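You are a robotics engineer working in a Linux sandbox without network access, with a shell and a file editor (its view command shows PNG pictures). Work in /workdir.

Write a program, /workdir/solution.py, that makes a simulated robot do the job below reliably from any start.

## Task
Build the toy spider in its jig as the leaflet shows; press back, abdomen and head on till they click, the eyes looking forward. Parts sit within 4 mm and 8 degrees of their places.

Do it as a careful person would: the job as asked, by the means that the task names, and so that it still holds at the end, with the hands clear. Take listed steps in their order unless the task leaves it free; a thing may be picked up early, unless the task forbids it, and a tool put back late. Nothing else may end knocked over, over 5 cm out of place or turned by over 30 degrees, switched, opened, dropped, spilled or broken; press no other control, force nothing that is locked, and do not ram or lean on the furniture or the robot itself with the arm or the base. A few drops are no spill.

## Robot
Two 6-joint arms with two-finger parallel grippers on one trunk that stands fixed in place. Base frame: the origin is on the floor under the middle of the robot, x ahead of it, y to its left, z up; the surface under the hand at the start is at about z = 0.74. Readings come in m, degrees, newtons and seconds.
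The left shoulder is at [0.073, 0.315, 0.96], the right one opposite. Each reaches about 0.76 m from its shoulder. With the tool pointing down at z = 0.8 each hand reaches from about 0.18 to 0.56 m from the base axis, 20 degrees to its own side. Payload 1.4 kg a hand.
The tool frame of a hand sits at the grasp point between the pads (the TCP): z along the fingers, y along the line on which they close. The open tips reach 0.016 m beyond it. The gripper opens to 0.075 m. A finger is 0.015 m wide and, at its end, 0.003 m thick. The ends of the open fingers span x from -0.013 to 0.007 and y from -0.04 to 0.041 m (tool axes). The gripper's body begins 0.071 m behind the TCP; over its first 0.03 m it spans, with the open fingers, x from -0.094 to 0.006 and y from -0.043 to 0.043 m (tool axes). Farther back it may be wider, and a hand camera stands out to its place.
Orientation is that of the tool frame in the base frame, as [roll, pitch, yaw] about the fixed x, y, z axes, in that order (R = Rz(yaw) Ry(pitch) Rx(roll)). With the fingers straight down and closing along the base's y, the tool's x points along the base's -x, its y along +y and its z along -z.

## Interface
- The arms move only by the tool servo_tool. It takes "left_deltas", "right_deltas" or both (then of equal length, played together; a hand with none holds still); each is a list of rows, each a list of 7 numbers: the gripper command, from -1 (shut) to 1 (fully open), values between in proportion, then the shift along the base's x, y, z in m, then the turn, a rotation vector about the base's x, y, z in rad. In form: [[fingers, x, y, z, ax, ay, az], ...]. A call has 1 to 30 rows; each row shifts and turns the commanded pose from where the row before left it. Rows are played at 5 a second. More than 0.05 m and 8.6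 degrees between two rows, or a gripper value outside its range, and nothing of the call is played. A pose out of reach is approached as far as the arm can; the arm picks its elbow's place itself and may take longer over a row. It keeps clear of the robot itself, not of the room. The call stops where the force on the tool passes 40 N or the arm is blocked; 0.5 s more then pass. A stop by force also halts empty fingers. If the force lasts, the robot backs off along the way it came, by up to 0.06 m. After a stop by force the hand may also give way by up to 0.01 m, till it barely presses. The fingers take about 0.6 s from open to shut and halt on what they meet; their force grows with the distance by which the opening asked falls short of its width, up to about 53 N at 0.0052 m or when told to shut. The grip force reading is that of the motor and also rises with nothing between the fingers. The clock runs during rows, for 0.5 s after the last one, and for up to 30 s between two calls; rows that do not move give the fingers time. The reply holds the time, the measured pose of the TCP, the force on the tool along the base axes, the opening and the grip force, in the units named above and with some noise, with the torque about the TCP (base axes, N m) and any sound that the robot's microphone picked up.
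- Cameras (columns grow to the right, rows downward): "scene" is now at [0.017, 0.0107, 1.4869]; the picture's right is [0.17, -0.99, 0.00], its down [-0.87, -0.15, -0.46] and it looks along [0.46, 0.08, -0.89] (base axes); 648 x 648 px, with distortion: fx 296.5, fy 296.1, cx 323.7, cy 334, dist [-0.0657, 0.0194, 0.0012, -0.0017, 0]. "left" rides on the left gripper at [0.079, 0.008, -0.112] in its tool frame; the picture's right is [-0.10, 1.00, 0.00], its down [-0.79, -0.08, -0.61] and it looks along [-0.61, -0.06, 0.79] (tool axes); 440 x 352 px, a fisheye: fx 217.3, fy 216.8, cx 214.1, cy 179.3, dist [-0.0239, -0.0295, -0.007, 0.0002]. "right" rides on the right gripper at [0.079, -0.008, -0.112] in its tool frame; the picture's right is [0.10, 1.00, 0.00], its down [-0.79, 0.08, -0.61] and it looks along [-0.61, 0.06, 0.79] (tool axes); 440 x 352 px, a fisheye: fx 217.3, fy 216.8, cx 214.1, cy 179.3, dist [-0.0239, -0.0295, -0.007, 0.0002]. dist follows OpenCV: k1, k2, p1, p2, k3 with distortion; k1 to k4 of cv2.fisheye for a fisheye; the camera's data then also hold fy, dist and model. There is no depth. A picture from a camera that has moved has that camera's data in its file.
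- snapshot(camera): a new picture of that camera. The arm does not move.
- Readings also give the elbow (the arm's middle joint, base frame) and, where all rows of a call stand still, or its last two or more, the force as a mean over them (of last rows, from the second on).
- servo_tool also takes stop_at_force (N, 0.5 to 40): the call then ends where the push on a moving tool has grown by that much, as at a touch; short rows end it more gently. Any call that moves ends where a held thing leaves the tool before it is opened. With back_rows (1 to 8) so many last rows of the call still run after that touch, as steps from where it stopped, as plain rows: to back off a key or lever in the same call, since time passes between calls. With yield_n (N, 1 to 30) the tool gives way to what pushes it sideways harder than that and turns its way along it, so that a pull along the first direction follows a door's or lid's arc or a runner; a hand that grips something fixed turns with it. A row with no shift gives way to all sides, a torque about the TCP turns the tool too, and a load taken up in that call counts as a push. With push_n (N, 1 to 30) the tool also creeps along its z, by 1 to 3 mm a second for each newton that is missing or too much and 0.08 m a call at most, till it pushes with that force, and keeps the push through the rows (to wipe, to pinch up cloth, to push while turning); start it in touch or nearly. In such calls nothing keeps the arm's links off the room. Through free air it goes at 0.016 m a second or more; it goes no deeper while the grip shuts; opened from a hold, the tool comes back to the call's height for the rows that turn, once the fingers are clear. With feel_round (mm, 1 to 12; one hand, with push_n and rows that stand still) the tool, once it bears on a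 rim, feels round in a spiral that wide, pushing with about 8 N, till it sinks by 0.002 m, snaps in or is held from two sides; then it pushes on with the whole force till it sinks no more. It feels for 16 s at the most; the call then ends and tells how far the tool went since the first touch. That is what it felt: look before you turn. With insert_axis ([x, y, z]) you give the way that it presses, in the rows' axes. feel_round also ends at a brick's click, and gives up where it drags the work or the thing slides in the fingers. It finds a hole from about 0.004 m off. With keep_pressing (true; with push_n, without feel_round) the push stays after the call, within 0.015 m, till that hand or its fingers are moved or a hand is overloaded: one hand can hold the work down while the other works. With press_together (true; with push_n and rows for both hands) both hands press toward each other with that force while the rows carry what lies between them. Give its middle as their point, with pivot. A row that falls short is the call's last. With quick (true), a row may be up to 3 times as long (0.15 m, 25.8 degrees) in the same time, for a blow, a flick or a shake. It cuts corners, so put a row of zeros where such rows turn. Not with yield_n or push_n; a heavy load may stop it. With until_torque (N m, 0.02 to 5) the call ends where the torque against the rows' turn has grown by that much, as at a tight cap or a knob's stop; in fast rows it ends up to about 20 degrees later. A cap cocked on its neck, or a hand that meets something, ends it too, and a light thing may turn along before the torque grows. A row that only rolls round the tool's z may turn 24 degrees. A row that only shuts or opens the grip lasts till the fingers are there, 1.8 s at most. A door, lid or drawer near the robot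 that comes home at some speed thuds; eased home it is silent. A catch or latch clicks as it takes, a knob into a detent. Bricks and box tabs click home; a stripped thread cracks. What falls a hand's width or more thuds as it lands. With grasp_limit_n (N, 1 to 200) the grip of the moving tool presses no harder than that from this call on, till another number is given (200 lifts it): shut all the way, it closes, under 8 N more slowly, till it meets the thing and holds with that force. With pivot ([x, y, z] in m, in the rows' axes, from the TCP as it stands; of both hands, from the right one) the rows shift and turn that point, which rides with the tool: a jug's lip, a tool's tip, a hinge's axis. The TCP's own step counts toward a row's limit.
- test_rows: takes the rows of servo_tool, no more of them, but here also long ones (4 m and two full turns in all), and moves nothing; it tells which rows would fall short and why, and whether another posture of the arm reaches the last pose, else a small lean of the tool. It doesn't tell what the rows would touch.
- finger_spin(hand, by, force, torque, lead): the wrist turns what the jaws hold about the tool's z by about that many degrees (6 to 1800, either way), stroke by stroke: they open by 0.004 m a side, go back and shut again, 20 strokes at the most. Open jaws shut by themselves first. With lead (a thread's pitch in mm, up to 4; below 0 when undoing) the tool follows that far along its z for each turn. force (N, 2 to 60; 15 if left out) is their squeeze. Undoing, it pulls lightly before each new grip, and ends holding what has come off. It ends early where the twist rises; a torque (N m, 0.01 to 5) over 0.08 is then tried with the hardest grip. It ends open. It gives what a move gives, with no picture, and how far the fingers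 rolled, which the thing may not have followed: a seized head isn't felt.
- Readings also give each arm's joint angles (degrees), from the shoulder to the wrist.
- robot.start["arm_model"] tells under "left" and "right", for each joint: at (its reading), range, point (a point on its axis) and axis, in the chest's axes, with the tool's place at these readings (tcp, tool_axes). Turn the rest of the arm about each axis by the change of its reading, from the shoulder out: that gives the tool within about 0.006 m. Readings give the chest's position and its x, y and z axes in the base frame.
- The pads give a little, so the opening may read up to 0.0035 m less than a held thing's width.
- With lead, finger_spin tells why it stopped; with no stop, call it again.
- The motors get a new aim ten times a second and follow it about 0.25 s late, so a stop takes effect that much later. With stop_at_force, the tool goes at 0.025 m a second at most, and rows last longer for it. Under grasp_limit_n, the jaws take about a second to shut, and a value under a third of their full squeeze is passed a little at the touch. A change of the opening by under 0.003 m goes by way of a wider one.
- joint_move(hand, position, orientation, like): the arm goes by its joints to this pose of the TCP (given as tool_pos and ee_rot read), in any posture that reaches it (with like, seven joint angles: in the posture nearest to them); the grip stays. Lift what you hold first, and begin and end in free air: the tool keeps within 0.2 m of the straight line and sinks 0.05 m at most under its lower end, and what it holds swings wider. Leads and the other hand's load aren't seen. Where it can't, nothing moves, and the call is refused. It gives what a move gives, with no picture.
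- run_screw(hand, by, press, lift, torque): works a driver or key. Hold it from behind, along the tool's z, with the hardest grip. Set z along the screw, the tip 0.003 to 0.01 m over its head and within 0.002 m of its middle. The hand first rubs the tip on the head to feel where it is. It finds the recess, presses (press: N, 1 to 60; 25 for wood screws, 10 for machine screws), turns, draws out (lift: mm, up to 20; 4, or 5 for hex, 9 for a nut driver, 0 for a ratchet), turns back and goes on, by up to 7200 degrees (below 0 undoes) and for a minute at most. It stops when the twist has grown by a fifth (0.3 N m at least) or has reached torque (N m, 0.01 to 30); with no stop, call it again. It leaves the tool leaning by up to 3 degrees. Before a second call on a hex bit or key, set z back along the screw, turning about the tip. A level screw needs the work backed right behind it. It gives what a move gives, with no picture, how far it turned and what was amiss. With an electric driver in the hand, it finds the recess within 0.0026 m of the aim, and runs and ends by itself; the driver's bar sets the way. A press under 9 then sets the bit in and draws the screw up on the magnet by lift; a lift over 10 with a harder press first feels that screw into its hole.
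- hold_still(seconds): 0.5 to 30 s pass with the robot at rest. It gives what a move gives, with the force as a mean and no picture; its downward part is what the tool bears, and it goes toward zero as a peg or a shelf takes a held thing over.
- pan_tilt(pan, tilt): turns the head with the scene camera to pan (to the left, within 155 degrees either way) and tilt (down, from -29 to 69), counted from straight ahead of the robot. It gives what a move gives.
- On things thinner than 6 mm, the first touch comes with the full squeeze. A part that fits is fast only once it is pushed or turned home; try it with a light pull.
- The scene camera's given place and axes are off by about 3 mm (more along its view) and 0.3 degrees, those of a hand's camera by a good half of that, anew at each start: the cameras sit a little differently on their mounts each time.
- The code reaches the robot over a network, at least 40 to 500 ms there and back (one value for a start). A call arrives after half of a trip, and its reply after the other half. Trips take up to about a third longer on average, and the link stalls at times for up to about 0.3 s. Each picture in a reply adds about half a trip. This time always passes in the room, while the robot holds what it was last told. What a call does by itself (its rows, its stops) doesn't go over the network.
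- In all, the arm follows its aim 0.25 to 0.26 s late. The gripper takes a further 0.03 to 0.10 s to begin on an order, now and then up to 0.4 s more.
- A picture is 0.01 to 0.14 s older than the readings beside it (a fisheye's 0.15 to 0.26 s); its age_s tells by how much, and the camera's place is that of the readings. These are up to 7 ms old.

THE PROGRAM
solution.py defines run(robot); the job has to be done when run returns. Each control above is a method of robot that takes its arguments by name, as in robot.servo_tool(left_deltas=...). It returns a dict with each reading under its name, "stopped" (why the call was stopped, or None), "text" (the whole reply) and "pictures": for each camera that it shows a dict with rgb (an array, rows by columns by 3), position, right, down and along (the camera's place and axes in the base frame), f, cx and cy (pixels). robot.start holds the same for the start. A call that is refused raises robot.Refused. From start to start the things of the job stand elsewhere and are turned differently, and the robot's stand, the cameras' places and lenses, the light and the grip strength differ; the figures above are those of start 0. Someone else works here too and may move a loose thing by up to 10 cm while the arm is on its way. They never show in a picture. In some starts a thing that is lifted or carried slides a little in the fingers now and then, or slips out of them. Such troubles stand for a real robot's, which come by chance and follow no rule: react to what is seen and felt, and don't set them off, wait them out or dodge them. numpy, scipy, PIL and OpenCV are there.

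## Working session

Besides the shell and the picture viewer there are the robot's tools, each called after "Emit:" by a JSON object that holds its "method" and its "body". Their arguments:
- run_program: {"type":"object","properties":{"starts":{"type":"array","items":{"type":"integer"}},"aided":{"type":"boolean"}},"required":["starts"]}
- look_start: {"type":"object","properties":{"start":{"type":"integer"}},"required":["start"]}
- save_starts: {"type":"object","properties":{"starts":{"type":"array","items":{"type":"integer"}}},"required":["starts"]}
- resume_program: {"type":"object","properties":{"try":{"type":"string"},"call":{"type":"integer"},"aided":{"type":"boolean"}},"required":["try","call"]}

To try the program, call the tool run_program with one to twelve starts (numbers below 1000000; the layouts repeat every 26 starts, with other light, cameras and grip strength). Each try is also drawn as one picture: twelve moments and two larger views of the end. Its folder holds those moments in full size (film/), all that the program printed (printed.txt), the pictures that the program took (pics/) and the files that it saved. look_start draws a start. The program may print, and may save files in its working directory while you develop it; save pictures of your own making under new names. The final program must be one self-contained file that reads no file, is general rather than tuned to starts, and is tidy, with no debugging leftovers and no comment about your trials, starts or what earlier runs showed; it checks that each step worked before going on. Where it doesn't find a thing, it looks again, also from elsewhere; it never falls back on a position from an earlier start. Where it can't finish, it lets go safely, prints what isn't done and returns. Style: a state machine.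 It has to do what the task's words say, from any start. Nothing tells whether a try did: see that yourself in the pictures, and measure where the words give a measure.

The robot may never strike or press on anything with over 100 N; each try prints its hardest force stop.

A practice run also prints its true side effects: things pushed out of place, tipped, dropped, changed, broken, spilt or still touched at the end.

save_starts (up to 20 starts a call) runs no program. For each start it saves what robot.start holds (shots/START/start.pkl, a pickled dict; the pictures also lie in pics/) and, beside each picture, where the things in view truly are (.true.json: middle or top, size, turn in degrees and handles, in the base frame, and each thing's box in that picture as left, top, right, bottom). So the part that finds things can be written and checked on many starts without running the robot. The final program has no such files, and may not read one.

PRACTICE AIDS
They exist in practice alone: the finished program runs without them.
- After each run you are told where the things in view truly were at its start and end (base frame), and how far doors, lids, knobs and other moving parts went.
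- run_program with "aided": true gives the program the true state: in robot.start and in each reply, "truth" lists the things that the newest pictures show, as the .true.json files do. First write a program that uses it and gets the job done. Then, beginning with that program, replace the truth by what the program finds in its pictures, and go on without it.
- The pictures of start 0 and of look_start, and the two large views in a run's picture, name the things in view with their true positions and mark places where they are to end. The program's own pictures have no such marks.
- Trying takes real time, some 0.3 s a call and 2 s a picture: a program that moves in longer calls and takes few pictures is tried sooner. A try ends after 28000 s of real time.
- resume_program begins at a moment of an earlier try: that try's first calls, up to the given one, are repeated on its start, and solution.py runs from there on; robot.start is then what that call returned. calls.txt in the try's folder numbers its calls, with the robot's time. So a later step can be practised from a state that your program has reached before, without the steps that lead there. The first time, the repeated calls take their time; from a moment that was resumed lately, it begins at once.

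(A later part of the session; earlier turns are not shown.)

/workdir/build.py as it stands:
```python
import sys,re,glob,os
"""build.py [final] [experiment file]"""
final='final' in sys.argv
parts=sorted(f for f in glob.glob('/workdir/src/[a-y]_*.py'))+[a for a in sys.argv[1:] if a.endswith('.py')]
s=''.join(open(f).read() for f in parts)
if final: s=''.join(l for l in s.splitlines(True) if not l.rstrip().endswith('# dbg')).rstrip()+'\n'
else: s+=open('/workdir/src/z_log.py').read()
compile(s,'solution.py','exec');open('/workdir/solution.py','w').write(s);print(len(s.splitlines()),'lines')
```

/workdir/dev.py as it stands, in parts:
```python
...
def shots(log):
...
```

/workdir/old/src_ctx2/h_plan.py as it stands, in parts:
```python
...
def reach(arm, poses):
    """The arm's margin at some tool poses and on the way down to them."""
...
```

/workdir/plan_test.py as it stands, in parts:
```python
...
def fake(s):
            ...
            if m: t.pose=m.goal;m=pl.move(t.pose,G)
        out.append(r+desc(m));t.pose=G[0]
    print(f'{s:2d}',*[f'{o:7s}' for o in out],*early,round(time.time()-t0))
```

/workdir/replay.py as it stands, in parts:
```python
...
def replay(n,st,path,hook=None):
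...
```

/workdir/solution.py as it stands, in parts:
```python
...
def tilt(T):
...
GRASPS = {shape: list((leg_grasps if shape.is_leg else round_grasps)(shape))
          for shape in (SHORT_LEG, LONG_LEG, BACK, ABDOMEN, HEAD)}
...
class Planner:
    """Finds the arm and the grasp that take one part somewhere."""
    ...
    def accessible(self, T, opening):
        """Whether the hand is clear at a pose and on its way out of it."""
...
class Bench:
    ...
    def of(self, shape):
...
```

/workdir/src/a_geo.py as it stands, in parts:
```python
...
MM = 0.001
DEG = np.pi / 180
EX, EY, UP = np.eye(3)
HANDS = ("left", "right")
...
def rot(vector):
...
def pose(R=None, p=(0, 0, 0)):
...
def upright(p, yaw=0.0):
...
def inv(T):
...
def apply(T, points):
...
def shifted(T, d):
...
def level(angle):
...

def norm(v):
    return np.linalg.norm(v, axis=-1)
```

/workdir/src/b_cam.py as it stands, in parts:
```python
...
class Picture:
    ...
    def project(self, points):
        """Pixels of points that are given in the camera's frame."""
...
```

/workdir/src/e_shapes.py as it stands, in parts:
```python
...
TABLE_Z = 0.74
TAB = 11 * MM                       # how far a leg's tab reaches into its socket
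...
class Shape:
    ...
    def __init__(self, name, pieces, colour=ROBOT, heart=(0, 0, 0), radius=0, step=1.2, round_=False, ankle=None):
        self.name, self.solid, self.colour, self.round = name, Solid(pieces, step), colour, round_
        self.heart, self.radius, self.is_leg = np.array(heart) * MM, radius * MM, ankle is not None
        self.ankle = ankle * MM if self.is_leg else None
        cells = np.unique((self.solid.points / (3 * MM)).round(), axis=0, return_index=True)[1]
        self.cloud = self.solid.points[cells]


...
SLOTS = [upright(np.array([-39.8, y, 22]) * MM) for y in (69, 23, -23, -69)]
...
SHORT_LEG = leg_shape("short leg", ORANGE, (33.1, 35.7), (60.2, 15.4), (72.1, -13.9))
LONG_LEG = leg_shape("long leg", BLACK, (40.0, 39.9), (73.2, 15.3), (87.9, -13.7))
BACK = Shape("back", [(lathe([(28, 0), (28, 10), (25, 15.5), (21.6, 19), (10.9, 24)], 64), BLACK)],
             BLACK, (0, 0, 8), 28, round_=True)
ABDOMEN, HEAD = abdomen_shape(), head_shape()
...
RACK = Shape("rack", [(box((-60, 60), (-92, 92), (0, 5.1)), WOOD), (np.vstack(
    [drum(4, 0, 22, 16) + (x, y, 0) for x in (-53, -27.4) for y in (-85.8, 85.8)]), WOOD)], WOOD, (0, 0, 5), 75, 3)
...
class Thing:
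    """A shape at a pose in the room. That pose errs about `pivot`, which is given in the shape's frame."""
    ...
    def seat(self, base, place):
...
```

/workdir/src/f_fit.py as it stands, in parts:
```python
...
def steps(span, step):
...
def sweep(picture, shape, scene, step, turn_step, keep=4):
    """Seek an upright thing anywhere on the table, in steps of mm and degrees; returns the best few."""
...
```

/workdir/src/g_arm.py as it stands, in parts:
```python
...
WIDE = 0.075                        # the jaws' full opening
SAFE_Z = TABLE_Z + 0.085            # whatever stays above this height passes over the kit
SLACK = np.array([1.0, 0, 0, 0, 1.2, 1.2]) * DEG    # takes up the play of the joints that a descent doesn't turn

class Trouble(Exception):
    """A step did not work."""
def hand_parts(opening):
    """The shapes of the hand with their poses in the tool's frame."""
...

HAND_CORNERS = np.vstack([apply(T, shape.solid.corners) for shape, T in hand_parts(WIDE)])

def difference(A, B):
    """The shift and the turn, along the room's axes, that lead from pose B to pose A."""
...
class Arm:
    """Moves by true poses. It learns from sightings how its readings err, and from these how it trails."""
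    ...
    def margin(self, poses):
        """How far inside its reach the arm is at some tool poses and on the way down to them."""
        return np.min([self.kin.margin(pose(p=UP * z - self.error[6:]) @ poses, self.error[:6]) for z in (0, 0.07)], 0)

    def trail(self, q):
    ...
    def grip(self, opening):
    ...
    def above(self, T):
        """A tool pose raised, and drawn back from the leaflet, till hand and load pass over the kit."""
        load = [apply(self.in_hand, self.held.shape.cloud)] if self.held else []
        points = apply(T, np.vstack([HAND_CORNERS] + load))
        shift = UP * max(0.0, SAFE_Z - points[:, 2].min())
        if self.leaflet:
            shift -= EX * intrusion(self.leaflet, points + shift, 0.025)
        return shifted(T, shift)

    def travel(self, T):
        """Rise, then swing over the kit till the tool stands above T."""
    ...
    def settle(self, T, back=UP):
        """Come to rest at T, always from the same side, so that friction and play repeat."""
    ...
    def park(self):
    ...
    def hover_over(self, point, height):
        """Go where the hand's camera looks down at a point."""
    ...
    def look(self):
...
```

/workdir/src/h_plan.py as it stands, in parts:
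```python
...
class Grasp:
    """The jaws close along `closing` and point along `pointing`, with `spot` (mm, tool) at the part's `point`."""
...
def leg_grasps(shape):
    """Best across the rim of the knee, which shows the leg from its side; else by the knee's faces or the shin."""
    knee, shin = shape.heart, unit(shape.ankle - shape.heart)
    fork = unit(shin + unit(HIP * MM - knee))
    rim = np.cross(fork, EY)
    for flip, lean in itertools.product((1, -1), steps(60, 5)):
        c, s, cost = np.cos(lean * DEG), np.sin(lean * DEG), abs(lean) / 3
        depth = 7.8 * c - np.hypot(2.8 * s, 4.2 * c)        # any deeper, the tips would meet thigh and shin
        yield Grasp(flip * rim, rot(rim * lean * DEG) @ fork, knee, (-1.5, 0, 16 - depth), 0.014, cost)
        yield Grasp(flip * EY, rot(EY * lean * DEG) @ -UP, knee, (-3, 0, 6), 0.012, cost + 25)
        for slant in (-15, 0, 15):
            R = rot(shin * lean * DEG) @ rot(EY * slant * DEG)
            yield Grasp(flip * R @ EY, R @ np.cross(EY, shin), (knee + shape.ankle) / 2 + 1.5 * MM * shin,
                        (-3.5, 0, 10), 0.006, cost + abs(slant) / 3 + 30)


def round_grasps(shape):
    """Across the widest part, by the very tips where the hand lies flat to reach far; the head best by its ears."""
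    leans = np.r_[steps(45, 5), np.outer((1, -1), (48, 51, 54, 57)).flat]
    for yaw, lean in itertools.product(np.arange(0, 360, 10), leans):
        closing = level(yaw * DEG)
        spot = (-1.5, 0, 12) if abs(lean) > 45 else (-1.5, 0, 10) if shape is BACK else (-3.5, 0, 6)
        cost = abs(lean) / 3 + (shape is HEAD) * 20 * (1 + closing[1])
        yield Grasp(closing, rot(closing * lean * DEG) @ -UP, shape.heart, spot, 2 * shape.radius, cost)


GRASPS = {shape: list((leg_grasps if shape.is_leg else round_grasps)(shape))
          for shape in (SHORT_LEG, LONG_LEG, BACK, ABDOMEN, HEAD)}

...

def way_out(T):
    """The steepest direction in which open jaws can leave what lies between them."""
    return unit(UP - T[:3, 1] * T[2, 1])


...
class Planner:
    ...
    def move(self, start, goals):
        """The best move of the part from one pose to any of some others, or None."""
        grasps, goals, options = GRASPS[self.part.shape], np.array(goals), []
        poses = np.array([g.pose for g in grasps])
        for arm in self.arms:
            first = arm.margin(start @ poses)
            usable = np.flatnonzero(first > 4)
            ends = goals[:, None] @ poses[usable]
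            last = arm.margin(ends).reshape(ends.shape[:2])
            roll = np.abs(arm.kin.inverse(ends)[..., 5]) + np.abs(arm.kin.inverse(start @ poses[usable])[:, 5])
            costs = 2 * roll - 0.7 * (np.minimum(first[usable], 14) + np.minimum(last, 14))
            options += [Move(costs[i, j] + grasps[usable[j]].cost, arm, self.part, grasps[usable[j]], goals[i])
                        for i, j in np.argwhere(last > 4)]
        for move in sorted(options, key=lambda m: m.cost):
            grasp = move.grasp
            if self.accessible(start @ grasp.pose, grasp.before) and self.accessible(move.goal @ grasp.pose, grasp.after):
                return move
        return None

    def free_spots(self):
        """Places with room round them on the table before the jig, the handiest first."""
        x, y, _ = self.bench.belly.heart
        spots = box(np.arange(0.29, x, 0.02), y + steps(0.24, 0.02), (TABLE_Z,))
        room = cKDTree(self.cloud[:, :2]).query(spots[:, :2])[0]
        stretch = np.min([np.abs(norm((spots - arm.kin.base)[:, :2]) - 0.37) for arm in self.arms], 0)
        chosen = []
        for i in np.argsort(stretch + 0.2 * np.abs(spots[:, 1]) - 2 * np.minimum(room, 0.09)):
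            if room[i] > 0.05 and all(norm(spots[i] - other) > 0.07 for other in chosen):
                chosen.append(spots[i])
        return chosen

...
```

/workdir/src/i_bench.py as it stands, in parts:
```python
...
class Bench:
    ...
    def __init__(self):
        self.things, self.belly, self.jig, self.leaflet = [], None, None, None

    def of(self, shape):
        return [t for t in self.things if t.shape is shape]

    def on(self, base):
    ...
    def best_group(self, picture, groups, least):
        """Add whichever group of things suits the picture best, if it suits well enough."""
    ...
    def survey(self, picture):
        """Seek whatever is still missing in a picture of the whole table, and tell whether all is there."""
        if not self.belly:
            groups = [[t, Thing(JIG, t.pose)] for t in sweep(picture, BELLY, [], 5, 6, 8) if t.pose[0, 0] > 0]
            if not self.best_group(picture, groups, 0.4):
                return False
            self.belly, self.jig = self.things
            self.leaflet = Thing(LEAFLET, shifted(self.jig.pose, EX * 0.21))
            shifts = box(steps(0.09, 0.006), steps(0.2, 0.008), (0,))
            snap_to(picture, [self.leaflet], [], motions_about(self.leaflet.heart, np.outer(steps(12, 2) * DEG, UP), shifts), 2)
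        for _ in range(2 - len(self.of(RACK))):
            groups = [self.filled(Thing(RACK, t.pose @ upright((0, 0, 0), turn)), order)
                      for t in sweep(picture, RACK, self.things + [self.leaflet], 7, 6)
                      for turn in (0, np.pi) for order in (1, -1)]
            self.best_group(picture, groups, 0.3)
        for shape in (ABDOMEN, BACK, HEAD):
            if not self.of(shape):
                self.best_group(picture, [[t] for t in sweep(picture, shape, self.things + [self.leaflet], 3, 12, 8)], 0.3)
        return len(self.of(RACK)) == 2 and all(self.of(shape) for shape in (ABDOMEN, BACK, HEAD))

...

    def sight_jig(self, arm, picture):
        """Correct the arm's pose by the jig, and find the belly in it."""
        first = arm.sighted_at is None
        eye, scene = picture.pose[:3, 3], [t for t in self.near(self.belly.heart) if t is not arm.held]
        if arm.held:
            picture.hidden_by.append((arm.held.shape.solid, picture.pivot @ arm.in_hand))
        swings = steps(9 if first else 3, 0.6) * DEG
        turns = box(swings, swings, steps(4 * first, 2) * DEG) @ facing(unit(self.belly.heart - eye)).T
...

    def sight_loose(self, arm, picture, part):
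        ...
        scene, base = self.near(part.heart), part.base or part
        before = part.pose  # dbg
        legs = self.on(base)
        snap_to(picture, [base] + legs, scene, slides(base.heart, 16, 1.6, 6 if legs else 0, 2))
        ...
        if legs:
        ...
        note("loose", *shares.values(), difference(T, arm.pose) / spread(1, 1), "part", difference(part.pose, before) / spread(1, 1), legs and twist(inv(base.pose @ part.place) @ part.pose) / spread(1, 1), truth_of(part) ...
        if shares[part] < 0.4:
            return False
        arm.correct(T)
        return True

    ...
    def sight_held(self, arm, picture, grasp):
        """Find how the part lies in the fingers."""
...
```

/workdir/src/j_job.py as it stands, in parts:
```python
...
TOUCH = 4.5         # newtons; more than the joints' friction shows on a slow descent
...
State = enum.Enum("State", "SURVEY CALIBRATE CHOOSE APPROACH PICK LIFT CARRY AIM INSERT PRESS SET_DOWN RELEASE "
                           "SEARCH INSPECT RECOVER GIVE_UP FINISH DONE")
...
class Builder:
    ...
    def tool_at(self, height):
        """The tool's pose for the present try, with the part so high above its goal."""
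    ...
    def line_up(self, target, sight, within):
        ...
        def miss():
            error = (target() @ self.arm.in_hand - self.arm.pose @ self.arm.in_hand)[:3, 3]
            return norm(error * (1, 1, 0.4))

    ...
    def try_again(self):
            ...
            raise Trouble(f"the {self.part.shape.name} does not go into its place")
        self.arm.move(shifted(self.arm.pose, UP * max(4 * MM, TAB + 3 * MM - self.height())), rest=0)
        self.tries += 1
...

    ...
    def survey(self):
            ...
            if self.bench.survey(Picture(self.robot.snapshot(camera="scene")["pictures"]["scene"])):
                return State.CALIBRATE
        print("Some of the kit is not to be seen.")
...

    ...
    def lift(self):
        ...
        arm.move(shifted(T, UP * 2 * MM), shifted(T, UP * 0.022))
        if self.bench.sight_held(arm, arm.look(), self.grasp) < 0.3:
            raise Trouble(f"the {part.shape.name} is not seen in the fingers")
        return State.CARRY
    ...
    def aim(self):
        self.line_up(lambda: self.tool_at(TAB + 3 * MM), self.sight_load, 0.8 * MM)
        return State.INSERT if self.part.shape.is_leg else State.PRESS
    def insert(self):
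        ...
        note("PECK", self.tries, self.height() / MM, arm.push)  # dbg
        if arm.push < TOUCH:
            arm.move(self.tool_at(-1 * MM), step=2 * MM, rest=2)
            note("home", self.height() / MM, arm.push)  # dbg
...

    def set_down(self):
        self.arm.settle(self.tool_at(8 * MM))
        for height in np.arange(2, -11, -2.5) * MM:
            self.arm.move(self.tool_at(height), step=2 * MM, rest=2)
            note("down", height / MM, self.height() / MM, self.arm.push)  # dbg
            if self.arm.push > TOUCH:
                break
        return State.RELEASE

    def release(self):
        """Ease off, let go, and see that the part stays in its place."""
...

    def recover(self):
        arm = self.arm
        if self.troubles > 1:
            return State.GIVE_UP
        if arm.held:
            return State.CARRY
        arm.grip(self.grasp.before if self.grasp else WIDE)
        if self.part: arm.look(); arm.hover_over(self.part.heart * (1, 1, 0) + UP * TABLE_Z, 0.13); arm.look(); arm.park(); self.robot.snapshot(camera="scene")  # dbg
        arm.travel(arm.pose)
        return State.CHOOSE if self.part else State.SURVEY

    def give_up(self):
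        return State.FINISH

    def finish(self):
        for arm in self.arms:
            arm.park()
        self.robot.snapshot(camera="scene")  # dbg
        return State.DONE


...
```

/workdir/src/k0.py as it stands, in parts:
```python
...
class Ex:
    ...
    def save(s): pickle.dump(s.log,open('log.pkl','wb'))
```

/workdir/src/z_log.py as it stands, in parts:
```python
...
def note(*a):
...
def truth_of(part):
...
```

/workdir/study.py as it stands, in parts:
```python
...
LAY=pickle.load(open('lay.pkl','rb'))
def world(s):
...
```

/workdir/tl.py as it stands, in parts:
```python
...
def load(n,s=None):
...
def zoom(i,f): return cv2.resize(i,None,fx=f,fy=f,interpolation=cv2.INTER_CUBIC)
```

```bash
cd /workdir && cat > t1.py <<'E'
from dev import *
L=load(12,4);S=shots(L)
sc=[p for p in S if p.cam=='scene'];p=sc[-1]
im=zoom(p.rgb.astype(np.uint8),2)
for z,xs,col in((.74,np.arange(.1,.9,.1),(255,0,0)),(.889,(.1,.15,.2),(0,255,255))):
  for x in xs:
    for y in np.arange(-.6,.61,.1):
        uv=p.project(apply(inv(p.pose),[x,y,z]));cv2.circle(im,tuple((uv*2).astype(int)),2,col,-1)
Image.fromarray(im[150:1150]).save('v/a.png')
for t in p.truth: print(t['name'],t.get('centre'),t.get('size'),t.get('tilt'))
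E
python3 t1.py
```

```text
short leg [0.489, 0.212, 0.775] [0.08, 0.012, 0.06] 0
short leg [0.521, 0.213, 0.775] [0.08, 0.012, 0.06] 0
long leg [0.458, 0.203, 0.777] [0.096, 0.012, 0.064] 0
long leg [0.552, 0.204, 0.777] [0.096, 0.012, 0.064] 2
short leg [0.49, 0.098, 0.775] [0.08, 0.012, 0.06] 0
short leg [0.521, 0.098, 0.775] [0.08, 0.012, 0.06] 0
long leg [0.554, 0.109, 0.777] [0.096, 0.012, 0.064] 0
long leg [0.458, 0.108, 0.777] [0.096, 0.012, 0.064] 0
spider back [0.505, 0.155, 0.781] [0.056, 0.056, 0.024] 0
spider abdomen [0.565, 0.155, 0.782] [0.05, 0.05, 0.048] 0
spider head [0.332, -0.001, 0.757] [0.034, 0.034, 0.033] 119
leg block [0.397, 0.421, 0.751] [0.12, 0.184, 0.022] 0
ball of twine [0.431, 0.594, 0.776] [0.074, 0.074, 0.072] 0
treat insert [0.495, -0.39, 0.764] [0.178, 0.178, 0.049] 0
party bucket [0.495, -0.625, 0.812] [0.174, 0.174, 0.144] 0
house side [0.26, 0.77, 0.779] [0.102, 0.004, 0.07] 0
```

View /workdir/v/a.png

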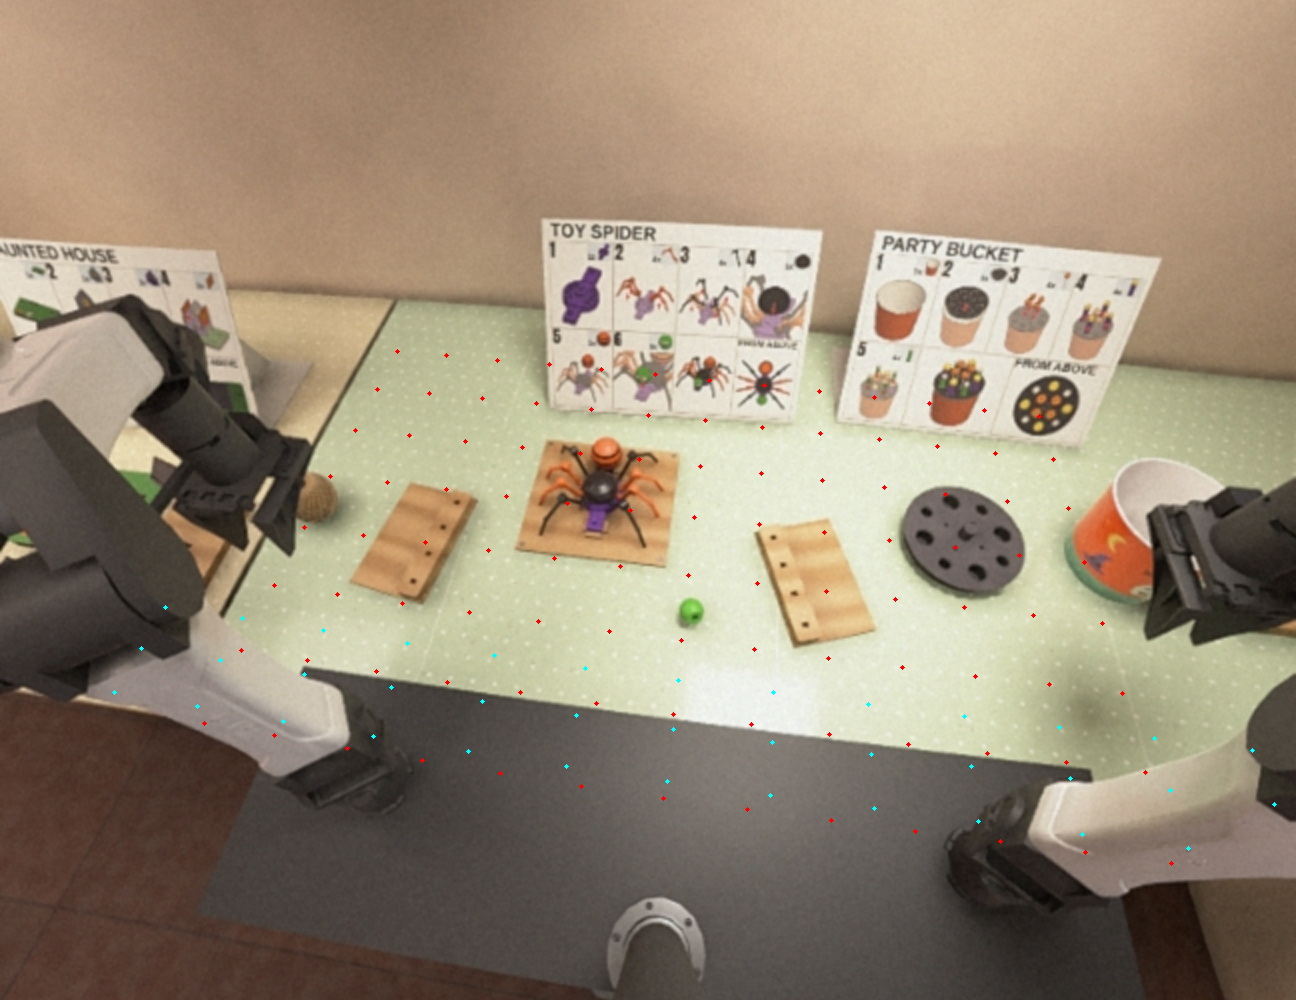

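```bash
cd /workdir && cat > t2.py <<'E'
from plan_test import *
for s in range(26):
    th=LAY[s]['things'];o={t['name']:t for t in th}
    def f(n): return np.round(o[n]['centre'][:2],2) if n in o and 'centre' in o[n] else None
    R=[np.round(t['centre'][:2],2) for t in th if t['name']=='leg block']
    W,_=world(s)
    print(s,'belly',np.round(LAY[s]['B'],2),'racks',*[np.round(r.pose[:2,3],2) for r in W['racks'].values()],'twine',f('ball of twine'),'ins',f('treat insert'),'bk',f('spider back'),'ab',f('spider abdomen'),'hd',f('spider head'))
import collections
print(collections.Counter(t['name'] for s in range(26) for t in LAY[s]['things']))
E
python3 t2.py | sed 's/0\./\./g; s/  */ /g'
```

```text
0 belly [.55 .16] racks [.54 .45] [ .55 -.18] twine None ins [ .55 -.39] bk [.47 .33] ab [ .43 -.07] hd [.42 .11]
1 belly [.55 . ] racks [.59 .24] [ .45 -.24] twine [.54 .38] ins None bk [.7 .07] ab [ .68 -.22] hd [ .36 -.06]
2 belly [ .5 -.04] racks [.4 .19] [ .47 -.31] twine [.46 .33] ins [ .5 -.59] bk [.3 .03] ab [ .32 -.12] hd [ .48 -.17]
3 belly [ .51 -.04] racks [.44 .17] [ .54 -.33] twine [.47 .35] ins None bk [.32 .01] ab [ .34 -.19] hd [.64 .05]
4 belly [.51 .15] racks [.4 .42] [ .4 -.17] twine [.43 .59] ins None bk [.68 .37] ab [.36 .01] hd [ .63 -.08]
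5 belly [.5 .1] racks [.55 .39] [ .53 -.24] twine None ins [ .5 -.44] bk [ .62 -.05] ab [ .52 -.08] hd [ .32 -.02]
6 belly [.51 .01] racks [.38 .2 ] [ .6 -.21] twine [.45 .44] ins None bk [ .67 -.03] ab [ .42 -.38] hd [.56 .19]
7 belly [.5 .1] racks [.39 .35] [ .57 -.15] twine [.52 .49] ins [ .5 -.44] bk [.76 .36] ab [.66 .08] hd [ .4 -.16]
8 belly [.56 .01] racks [.61 .24] [ .48 -.29] twine [.56 .39] ins None bk [.35 .16] ab [ .41 -.17] hd [ .68 -.27]
9 belly [.51 . ] racks [.53 .3 ] [ .52 -.3 ] twine [.51 .43] ins None bk [.54 .17] ab [ .36 -.14] hd [ .51 -.2 ]
10 belly [.6 .06] racks [.49 .31] [ .61 -.27] twine [.53 .46] ins [ .6 -.49] bk [ .41 -.01] ab [ .62 -.13] hd [ .44 -.19]
11 belly [.56 .01] racks [.49 .26] [ .53 -.29] twine [.58 .41] ins None bk [ .34 -.02] ab [ .5 -.15] hd [.41 .05]
12 belly [.51 .11] racks [.46 .38] [ .56 -.19] twine [.47 .53] ins [ .5 -.44] bk [.61 .28] ab [ .31 -.09] hd [.36 .08]
13 belly [.5 .16] racks [.58 .39] [ .38 -.17] twine [.5 .58] ins None bk [.35 .26] ab [.37 . ] hd [.3 .09]
14 belly [.51 .11] racks [.44 .4 ] [ .53 -.21] twine [.46 .52] ins None bk [.58 .36] ab [.24 .02] hd [ .36 -.02]
15 belly [.51 . ] racks [.45 .21] [ .5 -.29] twine [.49 .42] ins None bk [.65 .07] ab [ .72 -.3 ] hd [ .31 -.24]
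16 belly [.5 .06] racks [.38 .32] [ .37 -.17] twine [.44 .47] ins None bk [.36 .15] ab [ .57 -.11] hd [.53 .22]
17 belly [.55 .06] racks [.46 .36] [ .5 -.22] twine None ins [ .55 -.49] bk [.62 .23] ab [ .52 -.11] hd [ .71 -.22]
18 belly [.56 . ] racks [.53 .31] [ .57 -.27] twine [.51 .44] ins None bk [.49 .18] ab [ .75 -.16] hd [ .29 -.2 ]
19 belly [.51 .01] racks [.51 .31] [ .56 -.33] twine [.51 .44] ins None bk [.57 .17] ab [ .34 -.04] hd [ .23 -.14]
20 belly [.5 .11] racks [.45 .41] [ .55 -.16] twine None ins [ .5 -.44] bk [.54 .29] ab [ .32 -.06] hd [.65 .03]
21 belly [ .55 -.05] racks [.54 .18] [ .42 -.34] twine None ins None bk [ .39 -.16] ab [ .68 -.21] hd [ .7 -.03]
22 belly [ .5 -.04] racks [.39 .25] [ .52 -.29] twine None ins [ .5 -.59] bk [ .64 -.03] ab [ .3 -.15] hd [ .26 -.25]
23 belly [.56 .06] racks [.5 .28] [ .48 -.21] twine [.51 .45] ins None bk [.71 .12] ab [ .69 -.14] hd [ .71 -.02]
24 belly [.55 . ] racks [.45 .25] [ .56 -.26] twine None ins [ .55 -.54] bk [.69 .14] ab [ .35 -.02] hd [ .36 -.31]
25 belly [.5 . ] racks [.46 .31] [ .47 -.23] twine [.51 .45] ins [ .5 -.54] bk [.55 .18] ab [ .74 -.27] hd [ .69 -.18]
Counter({'short leg': 104, 'long leg': 104, 'spider back': 26, 'spider abdomen': 26, 'spider head': 26, 'leg block': 21, 'ball of twine': 19, 'house side': 16, 'bare tree': 16, 'slotted block': 15, 'window gable': 13, 'treat insert': 11, 'spider belly': 10, 'party bucket': 4})
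```

```bash
cd /workdir && cat > src/x4.py <<'E'


def run(robot):
    rng = np.random.default_rng(1)
    arms = [Arm(robot, h) for h in HANDS]
    for a in arms: a.park()
    out = []
    for a in arms:
        sg = np.sign(a.kin.base[1])
        a.travel(pose(np.diag([-1.0, 1, -1]), (.33, .15 * sg, .9)))
        n = 0
        while n < 150:
            R = rot(level(rng.uniform(0, 7)) * rng.uniform(0, 55) * DEG) @ rot(UP * rng.uniform(0, 7)) @ np.diag([-1.0, 1, -1])
            T = pose(R, (.25, sg * rng.uniform(-.05, .5), rng.uniform(.755, .87)))
            T = shifted(T, EX * (rng.uniform(.13, .2) - apply(T, HAND_CORNERS)[:, 0].min()))
            if a.kin.margin(T)[0] < 4: continue
            n += 1
            d = difference(shifted(T, EX * .06), a.command)
            r = robot._robot.test_rows(**{a.name + "_deltas": [[1.0, *map(float, d)], [1.0, -.06, 0, 0, 0, 0, 0]]})
            out.append((a.name, T, r["text"]))
        a.park()
    pickle.dump(out, open("probe.pkl", "wb"))
E
python3 build.py src/x4.py
```

```text
1467 lines
```

Emit:
{"method": "run_program", "body": {"starts": [14], "aided": true}}

```text
start 14: the program ran to its end; ended at 61 s after 306 calls; force stops 0; side effects: none; picture: runs/013_start14/film.png
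truly, at the start (base frame, m): short leg middle [0.366, 0.395, 0.775], turned 88.0 degrees; short leg middle [0.412, 0.394, 0.775], turned 88.0 degrees; long leg middle [0.458, 0.401, 0.777], turned 88.0 degrees; long leg middle [0.504, 0.4, 0.777], turned 88.0 degrees; short leg middle [0.466, -0.185, 0.775], turned -111.0 degrees; short leg middle [0.509, -0.201, 0.775], turned -111.0 degrees; long leg middle [0.549, -0.226, 0.777], turned -111.0 degrees; long leg middle [0.592, -0.242, 0.777], turned -111.0 degrees; spider back middle [0.583, 0.355, 0.752], turned 19.0 degrees; spider abdomen middle [0.243, 0.02, 0.764], turned -8.0 degrees; spider head middle [0.358, -0.017, 0.756], turned -51.0 degrees; bare tree middle [0.335, 0.72, 0.796], turned -90.0 degrees; house side middle [0.26, 0.72, 0.779], turned -90.0 degrees; window gable middle [0.41, 0.72, 0.811], turned -90.0 degrees; ball of twine middle [0.457, 0.524, 0.776], turned -106.0 degrees; slotted block middle [0.335, 0.72, 0.748], turned -90.0 degrees
truly, at the end (base frame, m): short leg middle [0.366, 0.395, 0.775], turned 88.0 degrees; short leg middle [0.412, 0.394, 0.775], turned 88.0 degrees; long leg middle [0.458, 0.401, 0.777], turned 88.0 degrees; long leg middle [0.504, 0.4, 0.777], turned 88.0 degrees; short leg middle [0.466, -0.185, 0.775], turned -111.0 degrees; short leg middle [0.509, -0.201, 0.775], turned -111.0 degrees; long leg middle [0.549, -0.226, 0.777], turned -111.0 degrees; long leg middle [0.592, -0.242, 0.777], turned -111.0 degrees; spider back middle [0.583, 0.355, 0.752], turned 19.0 degrees; spider abdomen middle [0.243, 0.02, 0.764], turned -8.0 degrees; spider head middle [0.358, -0.017, 0.756], turned -51.0 degrees; ball of twine middle [0.457, 0.524, 0.776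], turned -106.0 degrees; leg block middle [0.435, 0.398, 0.751], turned -92.0 degrees; treat insert middle [0.495, -0.44, 0.764], turned -80.0 degrees; house side middle [0.26, 0.72, 0.779], turned -90.0 degrees; bare tree middle [0.335, 0.72, 0.796], turned -90.0 degrees
```

```bash
cd /workdir && cat > t1.py <<'E'
from dev import *
O=pickle.load(open('runs/013_start14/probe.pkl','rb'))
print(O[0][2][:300]);print([o[2][:400] for o in O if 'body' in o[2]][0])
im=np.full((900,1500,3),255,np.uint8)
R=[]
for h,T,t in O:
    P=apply(T,HAND_CORNERS);i=P[:,0].argmin();bad='body' in t
    R.append((P[i,0],P[i,1],P[i,2],bad,*HAND_CORNERS[i]))
    cv2.circle(im,(int((P[i,0]-.12)*8000),int((1.12-P[i,2])*2200)),4,(255,0,0) if bad else (0,160,0),-1 if abs(P[i,1])<.4 else 1)
    cv2.circle(im,(int(750+(P[i,0]-.12)*8000),int((.65-abs(P[i,1]))*1300)),4,(255,0,0) if bad else (0,160,0),-1 if P[i,2]<.9 else 1)
for x in np.arange(.13,.21,.01):
    for o in(0,750): cv2.putText(im,f'{x:.2f}',(o+int((x-.12)*8000)-15,890),0,.5,(0,0,0))
for z in np.arange(.75,1.1,.05): cv2.putText(im,f'{z:.2f}',(0,int((1.12-z)*2200)),0,.5,(0,0,0))
for z in np.arange(0,.6,.1): cv2.putText(im,f'{z:.2f}',(750,int((.65-z)*1300)),0,.5,(0,0,0))
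Image.fromarray(im).resize((1000,600)).save('v/a.png')
R=np.array(R);B=R[R[:,3]>0];print(B[np.argsort(-B[:,0])[:8]])
E
python3 t1.py
```

```text
every row is in reach
left hand would fall short: row 2 (row 2: the arm would meet the robot's body; short by 0.023 m and 0.0 degrees; no clear posture reaches the last pose from here; it does with the tool turned by [1.0, 12.0, -9.0] degrees about the base axes)
[[ 0.17   0.046  0.874  1.    -0.094  0.048 -0.068]
 [ 0.167  0.139  0.876  1.    -0.094 -0.048 -0.104]
 [ 0.164 -0.295  0.855  1.    -0.094  0.048 -0.068]
 [ 0.163 -0.079  0.84   1.    -0.06   0.066 -0.062]
 [ 0.159  0.035  0.823  1.     0.1   -0.016 -0.127]
 [ 0.158  0.248  0.832  1.    -0.06   0.058 -0.042]
 [ 0.158 -0.019  0.851  1.     0.102 -0.011 -0.125]
 [ 0.157 -0.323  0.821  1.     0.006 -0.04   0.013]]
```

View /workdir/v/a.png

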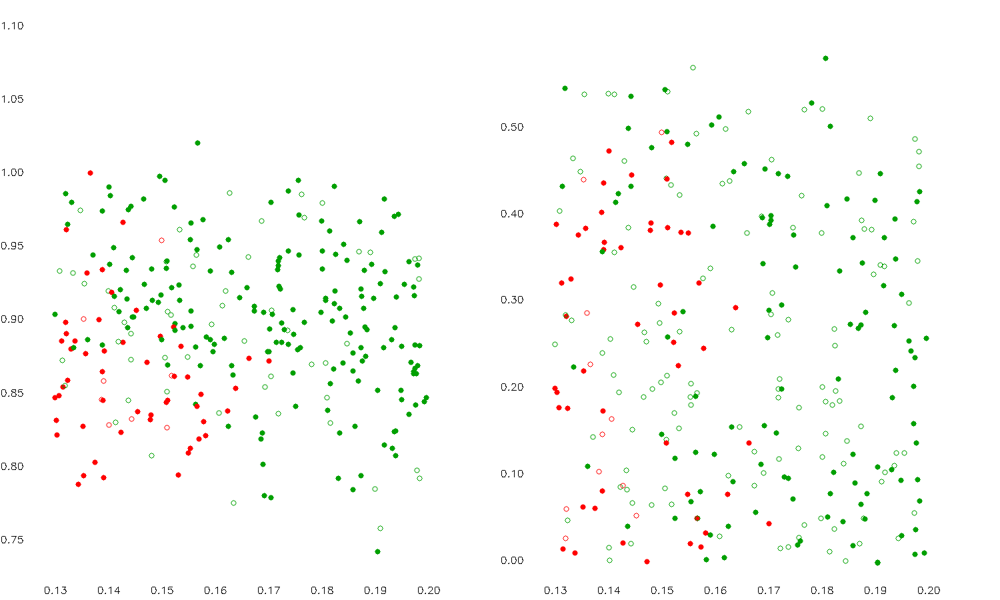

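```bash
cd /workdir && cp -r src old/src_ctx3
python3 - <<'E'
import re
def sub(f,a,b,n=1):
    s=open('src/'+f).read();assert s.count(a)>=1,(f,a);open('src/'+f,'w').write(s.replace(a,b) if n==0 else s.replace(a,b,n))
# --- body keep-out
sub('g_arm.py','''SLACK = np''','''TRUNK = np.array([0.175, 0.915])    # x and z of the upper front edge of the robot's trunk, with a little room
SLACK = np''')
sub('g_arm.py','''HAND_CORNERS = np.vstack([apply(T, shape.solid.corners) for shape, T in hand_parts(WIDE)])''',
'''HAND_CORNERS = thinned(np.vstack([apply(T, shape.solid.corners) for shape, T in hand_parts(WIDE)]), 8 * MM)''')
sub('a_geo.py','''def norm(v):''','''def thinned(points, cell):
    return points[np.unique((points / cell).round(), axis=0, return_index=True)[1]]


def norm(v):''')
sub('e_shapes.py','''        cells = np.unique((self.solid.points / (3 * MM)).round(), axis=0, return_index=True)[1]
        self.cloud = self.solid.points[cells]
''','''        self.cloud = thinned(self.solid.points, 3 * MM)
''')
sub('g_arm.py','''        return np.min([self.kin.margin(pose(p=UP * z - self.error[6:]) @ poses, self.error[:6]) for z in (0, 0.07)], 0)
''','''        poses = np.reshape(poses, (-1, 4, 4))
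        x, z = (poses[:, i, :3] @ HAND_CORNERS.T + poses[:, i, 3:] - edge for i, edge in zip((0, 2), TRUNK))
        margins = [self.kin.margin(pose(p=UP * up - self.error[6:]) @ poses, self.error[:6]) for up in (0, 0.07)]
        return np.min(margins + [np.maximum(x, z).min(1) / (2 * MM)], 0)
''')
sub('g_arm.py','''        """A tool pose raised, and drawn back from the leaflet, till hand and load pass over the kit."""''',
'''        """A tool pose raised till hand and load pass over the kit, and kept off the leaflet and the trunk."""''')
sub('g_arm.py','''        if self.leaflet:
            shift -= EX''','''        shift += EX * np.max(TRUNK[0] + 0.01 - points[(points + shift)[:, 2] < TRUNK[1] + 0.01, 0], initial=0)
        if self.leaflet:
            shift -= EX''')
# --- grasps, relaxed margin
sub('h_plan.py','''(-1.5, 0, 12) if abs(lean) > 45 else (-1.5, 0, 10) if shape is BACK else (-3.5, 0, 6)''','''(-1.5, 0, 12) if abs(lean) > 45 or shape is BACK else (-3.5, 0, 6)''')
sub('h_plan.py','''        c, s, cost = np.cos(lean * DEG), np.sin(lean * DEG), abs(lean) / 3
''','''        c, s, cost = np.cos(lean * DEG), np.sin(lean * DEG), abs(lean) / 3 + max(0, abs(lean) - 50) / 2
''')
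sub('h_plan.py','''np.flatnonzero(first > 4)''','''np.flatnonzero(first > 0)''')
sub('h_plan.py','''costs = 2 * roll - 0.7 * (np.minimum(first[usable], 14) + np.minimum(last, 14))''','''costs = 2 * roll + strain(first[usable]) + strain(last)''')
sub('h_plan.py','''def way_out(T):''','''def strain(margin):
    """What it costs to work near the end of the arm's reach."""
    return np.interp(margin, (0, 4, 14), (60, 7, 0))


def way_out(T):''')
sub('h_plan.py','np.arange(0.29, x, 0.02)','np.arange(0.30, x, 0.02)')
E
sed -i 's/out.append(r+desc(m))/out.append(r+desc(m))/' plan_test.py; time python3 plan_test.py | sed 's/  */ /g'
```

```text
 0 Lr23/23 Lr23/21 Rr56/16 Lr51/15 Rr51/8 RS37/14 Lr31/19 Lr22/16 |L15/14 |L30/17 |L5/19 1
 1 Lr32/14 Lr41/19 Rr32/12 Rr41/17 Rr36/17 RS37/16 Lr41/21 LS41/21 |L48/5 |R45/15 |L20/13 1
 2 Lr32/19 Rr23/8 Rr23/22 Rr23/17 Rr22/17 Rr22/7 Lr31/17 Rr51/17 |R15/14 |R30/15 |R5/17 1
 3 Lr32/19 Rr27/15 Rr23/21 Rr23/16 Rr22/16 Rr31/11 Lr31/17 Rr51/16 |R15/12 |R30/20 |L51/13>L20/14 1
 4 Lr15/17 Lr15/12 Rr51/16 Lr19/4 Rr46/16 Lr56/5 Lr18/20 Lr14/13 |L40/17 |L20/14 |L54/14>L0/6 1
 5 Lr15/13 Lr15/14 Rr41/20 Rr51/9 Rr41/22 RS37/12 Lr27/14 Lr18/13 |R35/13 |L35/17 |L0/20 1
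 6 Lr23/14 LF15/18 Rr27/17 Rr32/15 Rr31/16 RS49/15 Lr27/20 Rr51/15 |R48/11 |R35/17 |L20/15 1
 7 Lr15/13 Lr15/9 Rr41/20 Rr51/9 Rr41/22 RS41/22 Lr18/18 Lr18/14 |L0/16 |L48/14 |L30/22 backL54/4 [ 0.3 -0.015] 2
 8 Lr32/15 Lr37/12 Rr37/21 Rr41/14 Rr36/15 RF20/15 Lr36/19 LS49/18 |L30/17 |L45/17 |R48/18 1
 9 Lr27/22 Lr27/13 Rr27/20 Rr32/18 Rr27/16 RF10/9 Lr27/18 LS38/19 |L20/14 |L35/22 |R0/10 1
10 Lr37/16 Lr41/16 Rr51/22 Rr61/16 Rr51/15 RS49/20 Lr41/15 Lr60/5 |L35/17 |L54/3 |R51/8 1
11 Lr32/13 Lr41/19 Rr37/21 Rr41/15 Rr36/15 RS37/23 Lr36/17 LS37/28 |L30/15 |L45/15 |L20/15 1
12 Lr15/14 Lr15/14 Rr41/18 Rr56/13 Rr41/20 RS41/21 Lr18/18 Lr18/14 |L25/22 |L25/22 |L10/16 1
13 Lr15/22 Lr19/15 Lr15/17 Lr23/17 Rr46/17 Lr31/13 Lr36/16 Lr27/15 |L5/14 |L20/19 |L0/14 1
14 Lr15/12 Lr15/12 Rr41/18 Lr41/12 Rr41/19 RS37/37 Lr18/16 Lr18/13 |L20/22 |R48/15 |L0/18 1
15 Lr27/22 Lr27/13 Rr27/20 Rr32/18 Rr27/16 RF10/16 Lr27/18 Rr56/15 |L40/15 |R48/16 |R15/20 1
16 Lr19/14 Lr19/6 Lr23/16 RS37/24 Rr31/15 Lr31/12 Lr22/19 Lr22/9 |L15/16 |R40/17 |L10/11 1
17 Lr27/15 Lr32/17 Rr41/19 Rr51/15 Rr41/16 RS37/18 Lr31/18 Lr46/12 |L25/14 |L40/20 |R54/16>L15/17 1
18 Lr32/13 Lr41/18 Rr32/12 Rr41/17 Rr36/17 RS38/16 Lr36/17 LS39/15 |L30/15 |R54/6 |L30/19 1
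19 Lr27/22 Lr27/13 Rr27/18 Rr32/16 Rr31/12 RS37/21 Lr27/18 Lr46/4 |L20/14 |L35/22 |R20/4>R15/18 1
20 Lr15/14 Lr15/14 Rr41/20 Rr51/9 Rr41/22 RS38/13 Lr18/18 Lr18/14 |L10/16 |L25/22 |R54/16 1
21 Lr37/12 Lr51/18 Rr27/16 Rr32/17 Rr31/19 Rr46/12 Lr41/19 LS41/17 |R25/18 |R40/17 |R15/13 headR57/14 [ 0.3 -0.01] 1
22 Lr32/16 LF20/13 Rr23/22 Rr23/17 Rr22/14 Rr22/7 Lr31/17 LF15/16 |L48/10 |R30/19 |L48/9 1
23 Lr27/14 Lr32/16 Rr41/17 Lr32/12 Rr41/14 Lr56/16 Lr31/16 Lr46/12 |L48/10 |R51/14 |R57/5>L15/18 1
24 Lr32/14 Rr37/14 Rr32/12 Rr41/16 Rr36/17 RS39/15 Lr36/19 Rr60/16 |L45/16 |L45/17 |R20/13 1
25 Lr23/12 Lr27/14 Rr27/20 Rr32/18 Rr27/17 RF10/17 Lr27/19 LF10/20 |L20/15 |R54/17 |R48/25 1
real	0m36.250s
user	0m48.153s
sys	0m1.709s
```

```bash
cd /workdir && cat > t1.py <<'E'
from replay import replay
from plan_test import *
B=[]
def hook(G):
    def ch(self): B.append(self);raise G['Trouble']('x')
    G['Builder'].choose=ch;G['Builder'].recover=lambda s:G['State'].DONE
replay(12,7,'runs/012_start7/solution.py',hook)
o=B[0];arms,b=fake(7);t=b.of(BACK)[0]
est=[x for x in o.bench.things if x.shape.name=='back'][0]
print('true',t.pose[:3,3],'est',est.pose[:3,3],'belly',b.belly.pose[:3,3],o.bench.belly.pose[:3,3])
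for a,x in zip(arms,o.arms): print(x.error[:6]/DEG,x.error[6:]/MM)
P=np.array([g.pose for g in GRASPS[BACK]])
for err in(0,1):
  for T in(t.pose,est.pose):
    arms[0].error=o.arms[0].error*err;m=arms[0].margin(T@P);pl=Planner(arms,b,t)
    print(err,[(round(m[i],1),round(tilt(-P[i])/DEG)) for i in np.argsort(-m)[:60] if pl.accessible(T@P[i],.075)][:3],m.max())
E
python3 t1.py
```

```text
In state CHOOSE: x.
Not in place: the spider's rear right short leg, the spider's front right short leg, the spider's rear left short leg, the spider's front left short leg, the spider's rear left long leg, the spider's front left long leg, the spider's rear right long leg, the spider's front right long leg, the spider's back, the spider's abdomen, the spider's head.
true [0.8 0.4 0.7] est [0.8 0.4 0.7] belly [0.5 0.1 0.7] [0.5 0.1 0.7]
[-0.1 -0.9  1.1 -1.8 -0.5  6.1] [-7.1 -1.3 -2.6]
[ 0.2  0.1  0.5  0.3  1.7 -0.5] [-1.  -0.1 -0. ]
0 [(np.float64(4.2), 54), (np.float64(3.5), 54), (np.float64(2.1), 54)] 8.874401816155702
0 [(np.float64(4.4), 54), (np.float64(3.6), 54), (np.float64(2.5), 54)] 9.129077663944857
1 [(np.float64(0.5), 54), (np.float64(-0.2), 54), (np.float64(-1.6), 54)] 5.373823922685427
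1 [(np.float64(0.7), 54), (np.float64(-0.1), 54), (np.float64(-1.2), 54)] 5.632467833278421
```

```bash
cd /workdir && cat > ed.py <<'E'
def sub(f,a,b,n=1):
    s=open('/workdir/src/'+f).read();assert s.count(a)>=1,(f,a);open('/workdir/src/'+f,'w').write(s.replace(a,b) if n==0 else s.replace(a,b,n))
def between(f,a,b,new):
    """replace from the start of a up to (not including) b"""
    s=open('/workdir/src/'+f).read();i=s.index(a);j=s.index(b,i+1) if b else len(s);open('/workdir/src/'+f,'w').write(s[:i]+new+s[j:])
E
python3 - <<'E'
from ed import *
between('h_plan.py','def round_grasps','GRASPS =','''def round_grasps(shape):
    """Across the widest part, by the very tips where the hand lies flat to reach far; the head best by its ears."""
    kinds = [(lean, (-1.5, 0, 12) if shape is BACK else (-3.5, 0, 6), 0) for lean in steps(45, 5)]
    kinds += [(side * lean, (-1.5, 0, z), extra) for side in (1, -1)
              for lean, z, extra in ((48, 12, 0), (51, 12, 0), (54, 12, 0), (57, 12, 0), (55.5, 15, 15), (59, 15, 15))]
    for yaw, (lean, spot, extra) in itertools.product(np.arange(0, 360, 10), kinds):
        closing = level(yaw * DEG)
        cost = abs(lean) / 3 + extra + (shape is HEAD) * 20 * (1 + closing[1])
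        yield Grasp(closing, rot(closing * lean * DEG) @ -UP, shape.heart, spot, 2 * shape.radius, cost)


''')
sub('i_bench.py','''        self.things, self.belly, self.jig, self.leaflet = [], None, None, None
''','''        self.things, self.belly, self.jig, self.leaflet = [], None, None, None
        fillings = [list(zip((SHORT_LEG, SHORT_LEG, LONG_LEG, LONG_LEG), SLOTS[::order])) for order in (1, -1)]
        self.missing = [(RACK, fillings)] * 2 + [(shape, [[]]) for shape in (ABDOMEN, BACK, HEAD)]
''')
between('i_bench.py','        for _ in range(2 - len(self.of(RACK)))','    def sight_jig','''        for shape, fillings in list(self.missing):
            found = sweep(picture, shape, self.things + [self.leaflet], *((7, 6, 4) if shape is RACK else (3, 12, 8)))
            groups = [self.filled(Thing(shape, t.pose @ upright((0, 0, 0), turn)), filling)
                      for t in found for turn in (0, np.pi) for filling in fillings]
            if self.best_group(picture, groups, 0.3):
                self.missing.remove((shape, fillings))
        return not self.missing

    @staticmethod
    def filled(base, filling):
        legs = [Thing(shape, None) for shape, _ in filling]
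        for leg, (_, slot) in zip(legs, filling):
            leg.seat(base, slot)
        return [base] + legs

    def lose(self, thing):
        """Have the next survey seek a thing anew, with whatever stands in it."""
        self.missing.append((thing.shape, [[(leg.shape, leg.place) for leg in self.on(thing)]]))
        self.things = [t for t in self.things if thing not in (t, t.base)]

''')
sub('i_bench.py','''        for shape, fillings in list(self.missing):''','''        wanted, self.missing = self.missing, []
        for shape, fillings in wanted:''')
sub('i_bench.py','''            if self.best_group(picture, groups, 0.3):
                self.missing.remove((shape, fillings))''','''            if not self.best_group(picture, groups, 0.3):
                self.missing.append((shape, fillings))''')
sub('i_bench.py','''        before = part.pose  # dbg
''','''        before = part.pose
''')
sub('i_bench.py','''        if shares[part] < 0.4:
            return False''','''        if shares[part] < 0.4:
            part.pose = before
            return False''')
sub('j_job.py','''                return State.CALIBRATE''','''                return State.CHOOSE if self.part else State.CALIBRATE''')
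sub('j_job.py','''            error = (target() @ self.arm.in_hand - self.arm.pose @ self.arm.in_hand)[:3, 3]
''','''            tip = apply(self.arm.in_hand, -UP * TAB * bool(self.arm.held and self.part.shape.is_leg))
            error = apply(target(), tip) - apply(self.arm.pose, tip)
''')
sub('j_job.py','''max(4 * MM, TAB + 3 * MM - self.height())''','''max(8 * MM, TAB + 6 * MM - self.height())''')
sub('j_job.py','''self.tool_at(TAB + 3 * MM), self.sight_load''','''self.tool_at(TAB + 4 * MM), self.sight_load''')
sub('j_job.py','''        if arm.push < TOUCH:
            arm.move(self.tool_at(-1''','''        if arm.push < TOUCH and self.height() > TAB - 2.5 * MM:
            arm.move(self.tool_at(TAB - 8.5 * MM), step=2 * MM, rest=2)
            note("deeper", self.height() / MM, arm.push)  # dbg
        if arm.push < TOUCH:
            arm.move(self.tool_at(-1''')
between('j_job.py','    def set_down','    def release','''    def set_down(self):
        self.arm.settle(self.tool_at(12 * MM))
        for height in np.arange(5, -16, -2.5) * MM:
            self.arm.move(self.tool_at(height), step=2 * MM, rest=2)
            note("down", height / MM, self.height() / MM, self.arm.push)  # dbg
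            if self.arm.push > TOUCH:
                return State.RELEASE
        raise Trouble(f"the {self.part.shape.name} did not come down on the table")

''')
between('j_job.py','    def recover','    def give_up','''    def recover(self):
        arm = self.arm
        if self.troubles > 6:
            return State.GIVE_UP
        if arm.held:
            return State.CARRY
        arm.grip(self.grasp.before if self.grasp else WIDE)
        if self.part:
            arm.look()
            for dy in (-.04, .04):
                arm.opening = WIDE
                arm.hover_over(self.part.heart * (1, 1, 0) + (0, dy, TABLE_Z), 0.11); picture = arm.look()
                note("VIEW", picture.pose[:3].round(5).tolist(), truth_of(self.part))
            if self.part.shape.is_leg and not self.part.base:
                self.bench.things.remove(self.part); self.todo.pop(0)
            else:
                self.bench.lose(self.part.base or self.part)
        return State.SURVEY

''')
sub('j_job.py','''        if self.bench.sight_held(arm, arm.look(), self.grasp) < 0.3:
''','''        share = self.bench.sight_held(arm, arm.look(), self.grasp)
        note("lifted", truth_of(part))  # dbg
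        if share < 0.3:
''')
E
python3 build.py && python3 t1.py | tail -4
```

```text
1479 lines
0 [(np.float64(4.2), 54), (np.float64(3.5), 54), (np.float64(2.1), 54)] 12.887830044193498
0 [(np.float64(4.4), 54), (np.float64(3.6), 54), (np.float64(2.5), 54)] 13.143685254219717
1 [(np.float64(0.5), 54), (np.float64(-0.2), 54), (np.float64(-1.6), 54)] 9.405666928525068
1 [(np.float64(0.7), 54), (np.float64(-0.1), 54), (np.float64(-1.2), 54)] 9.665531808339066
```

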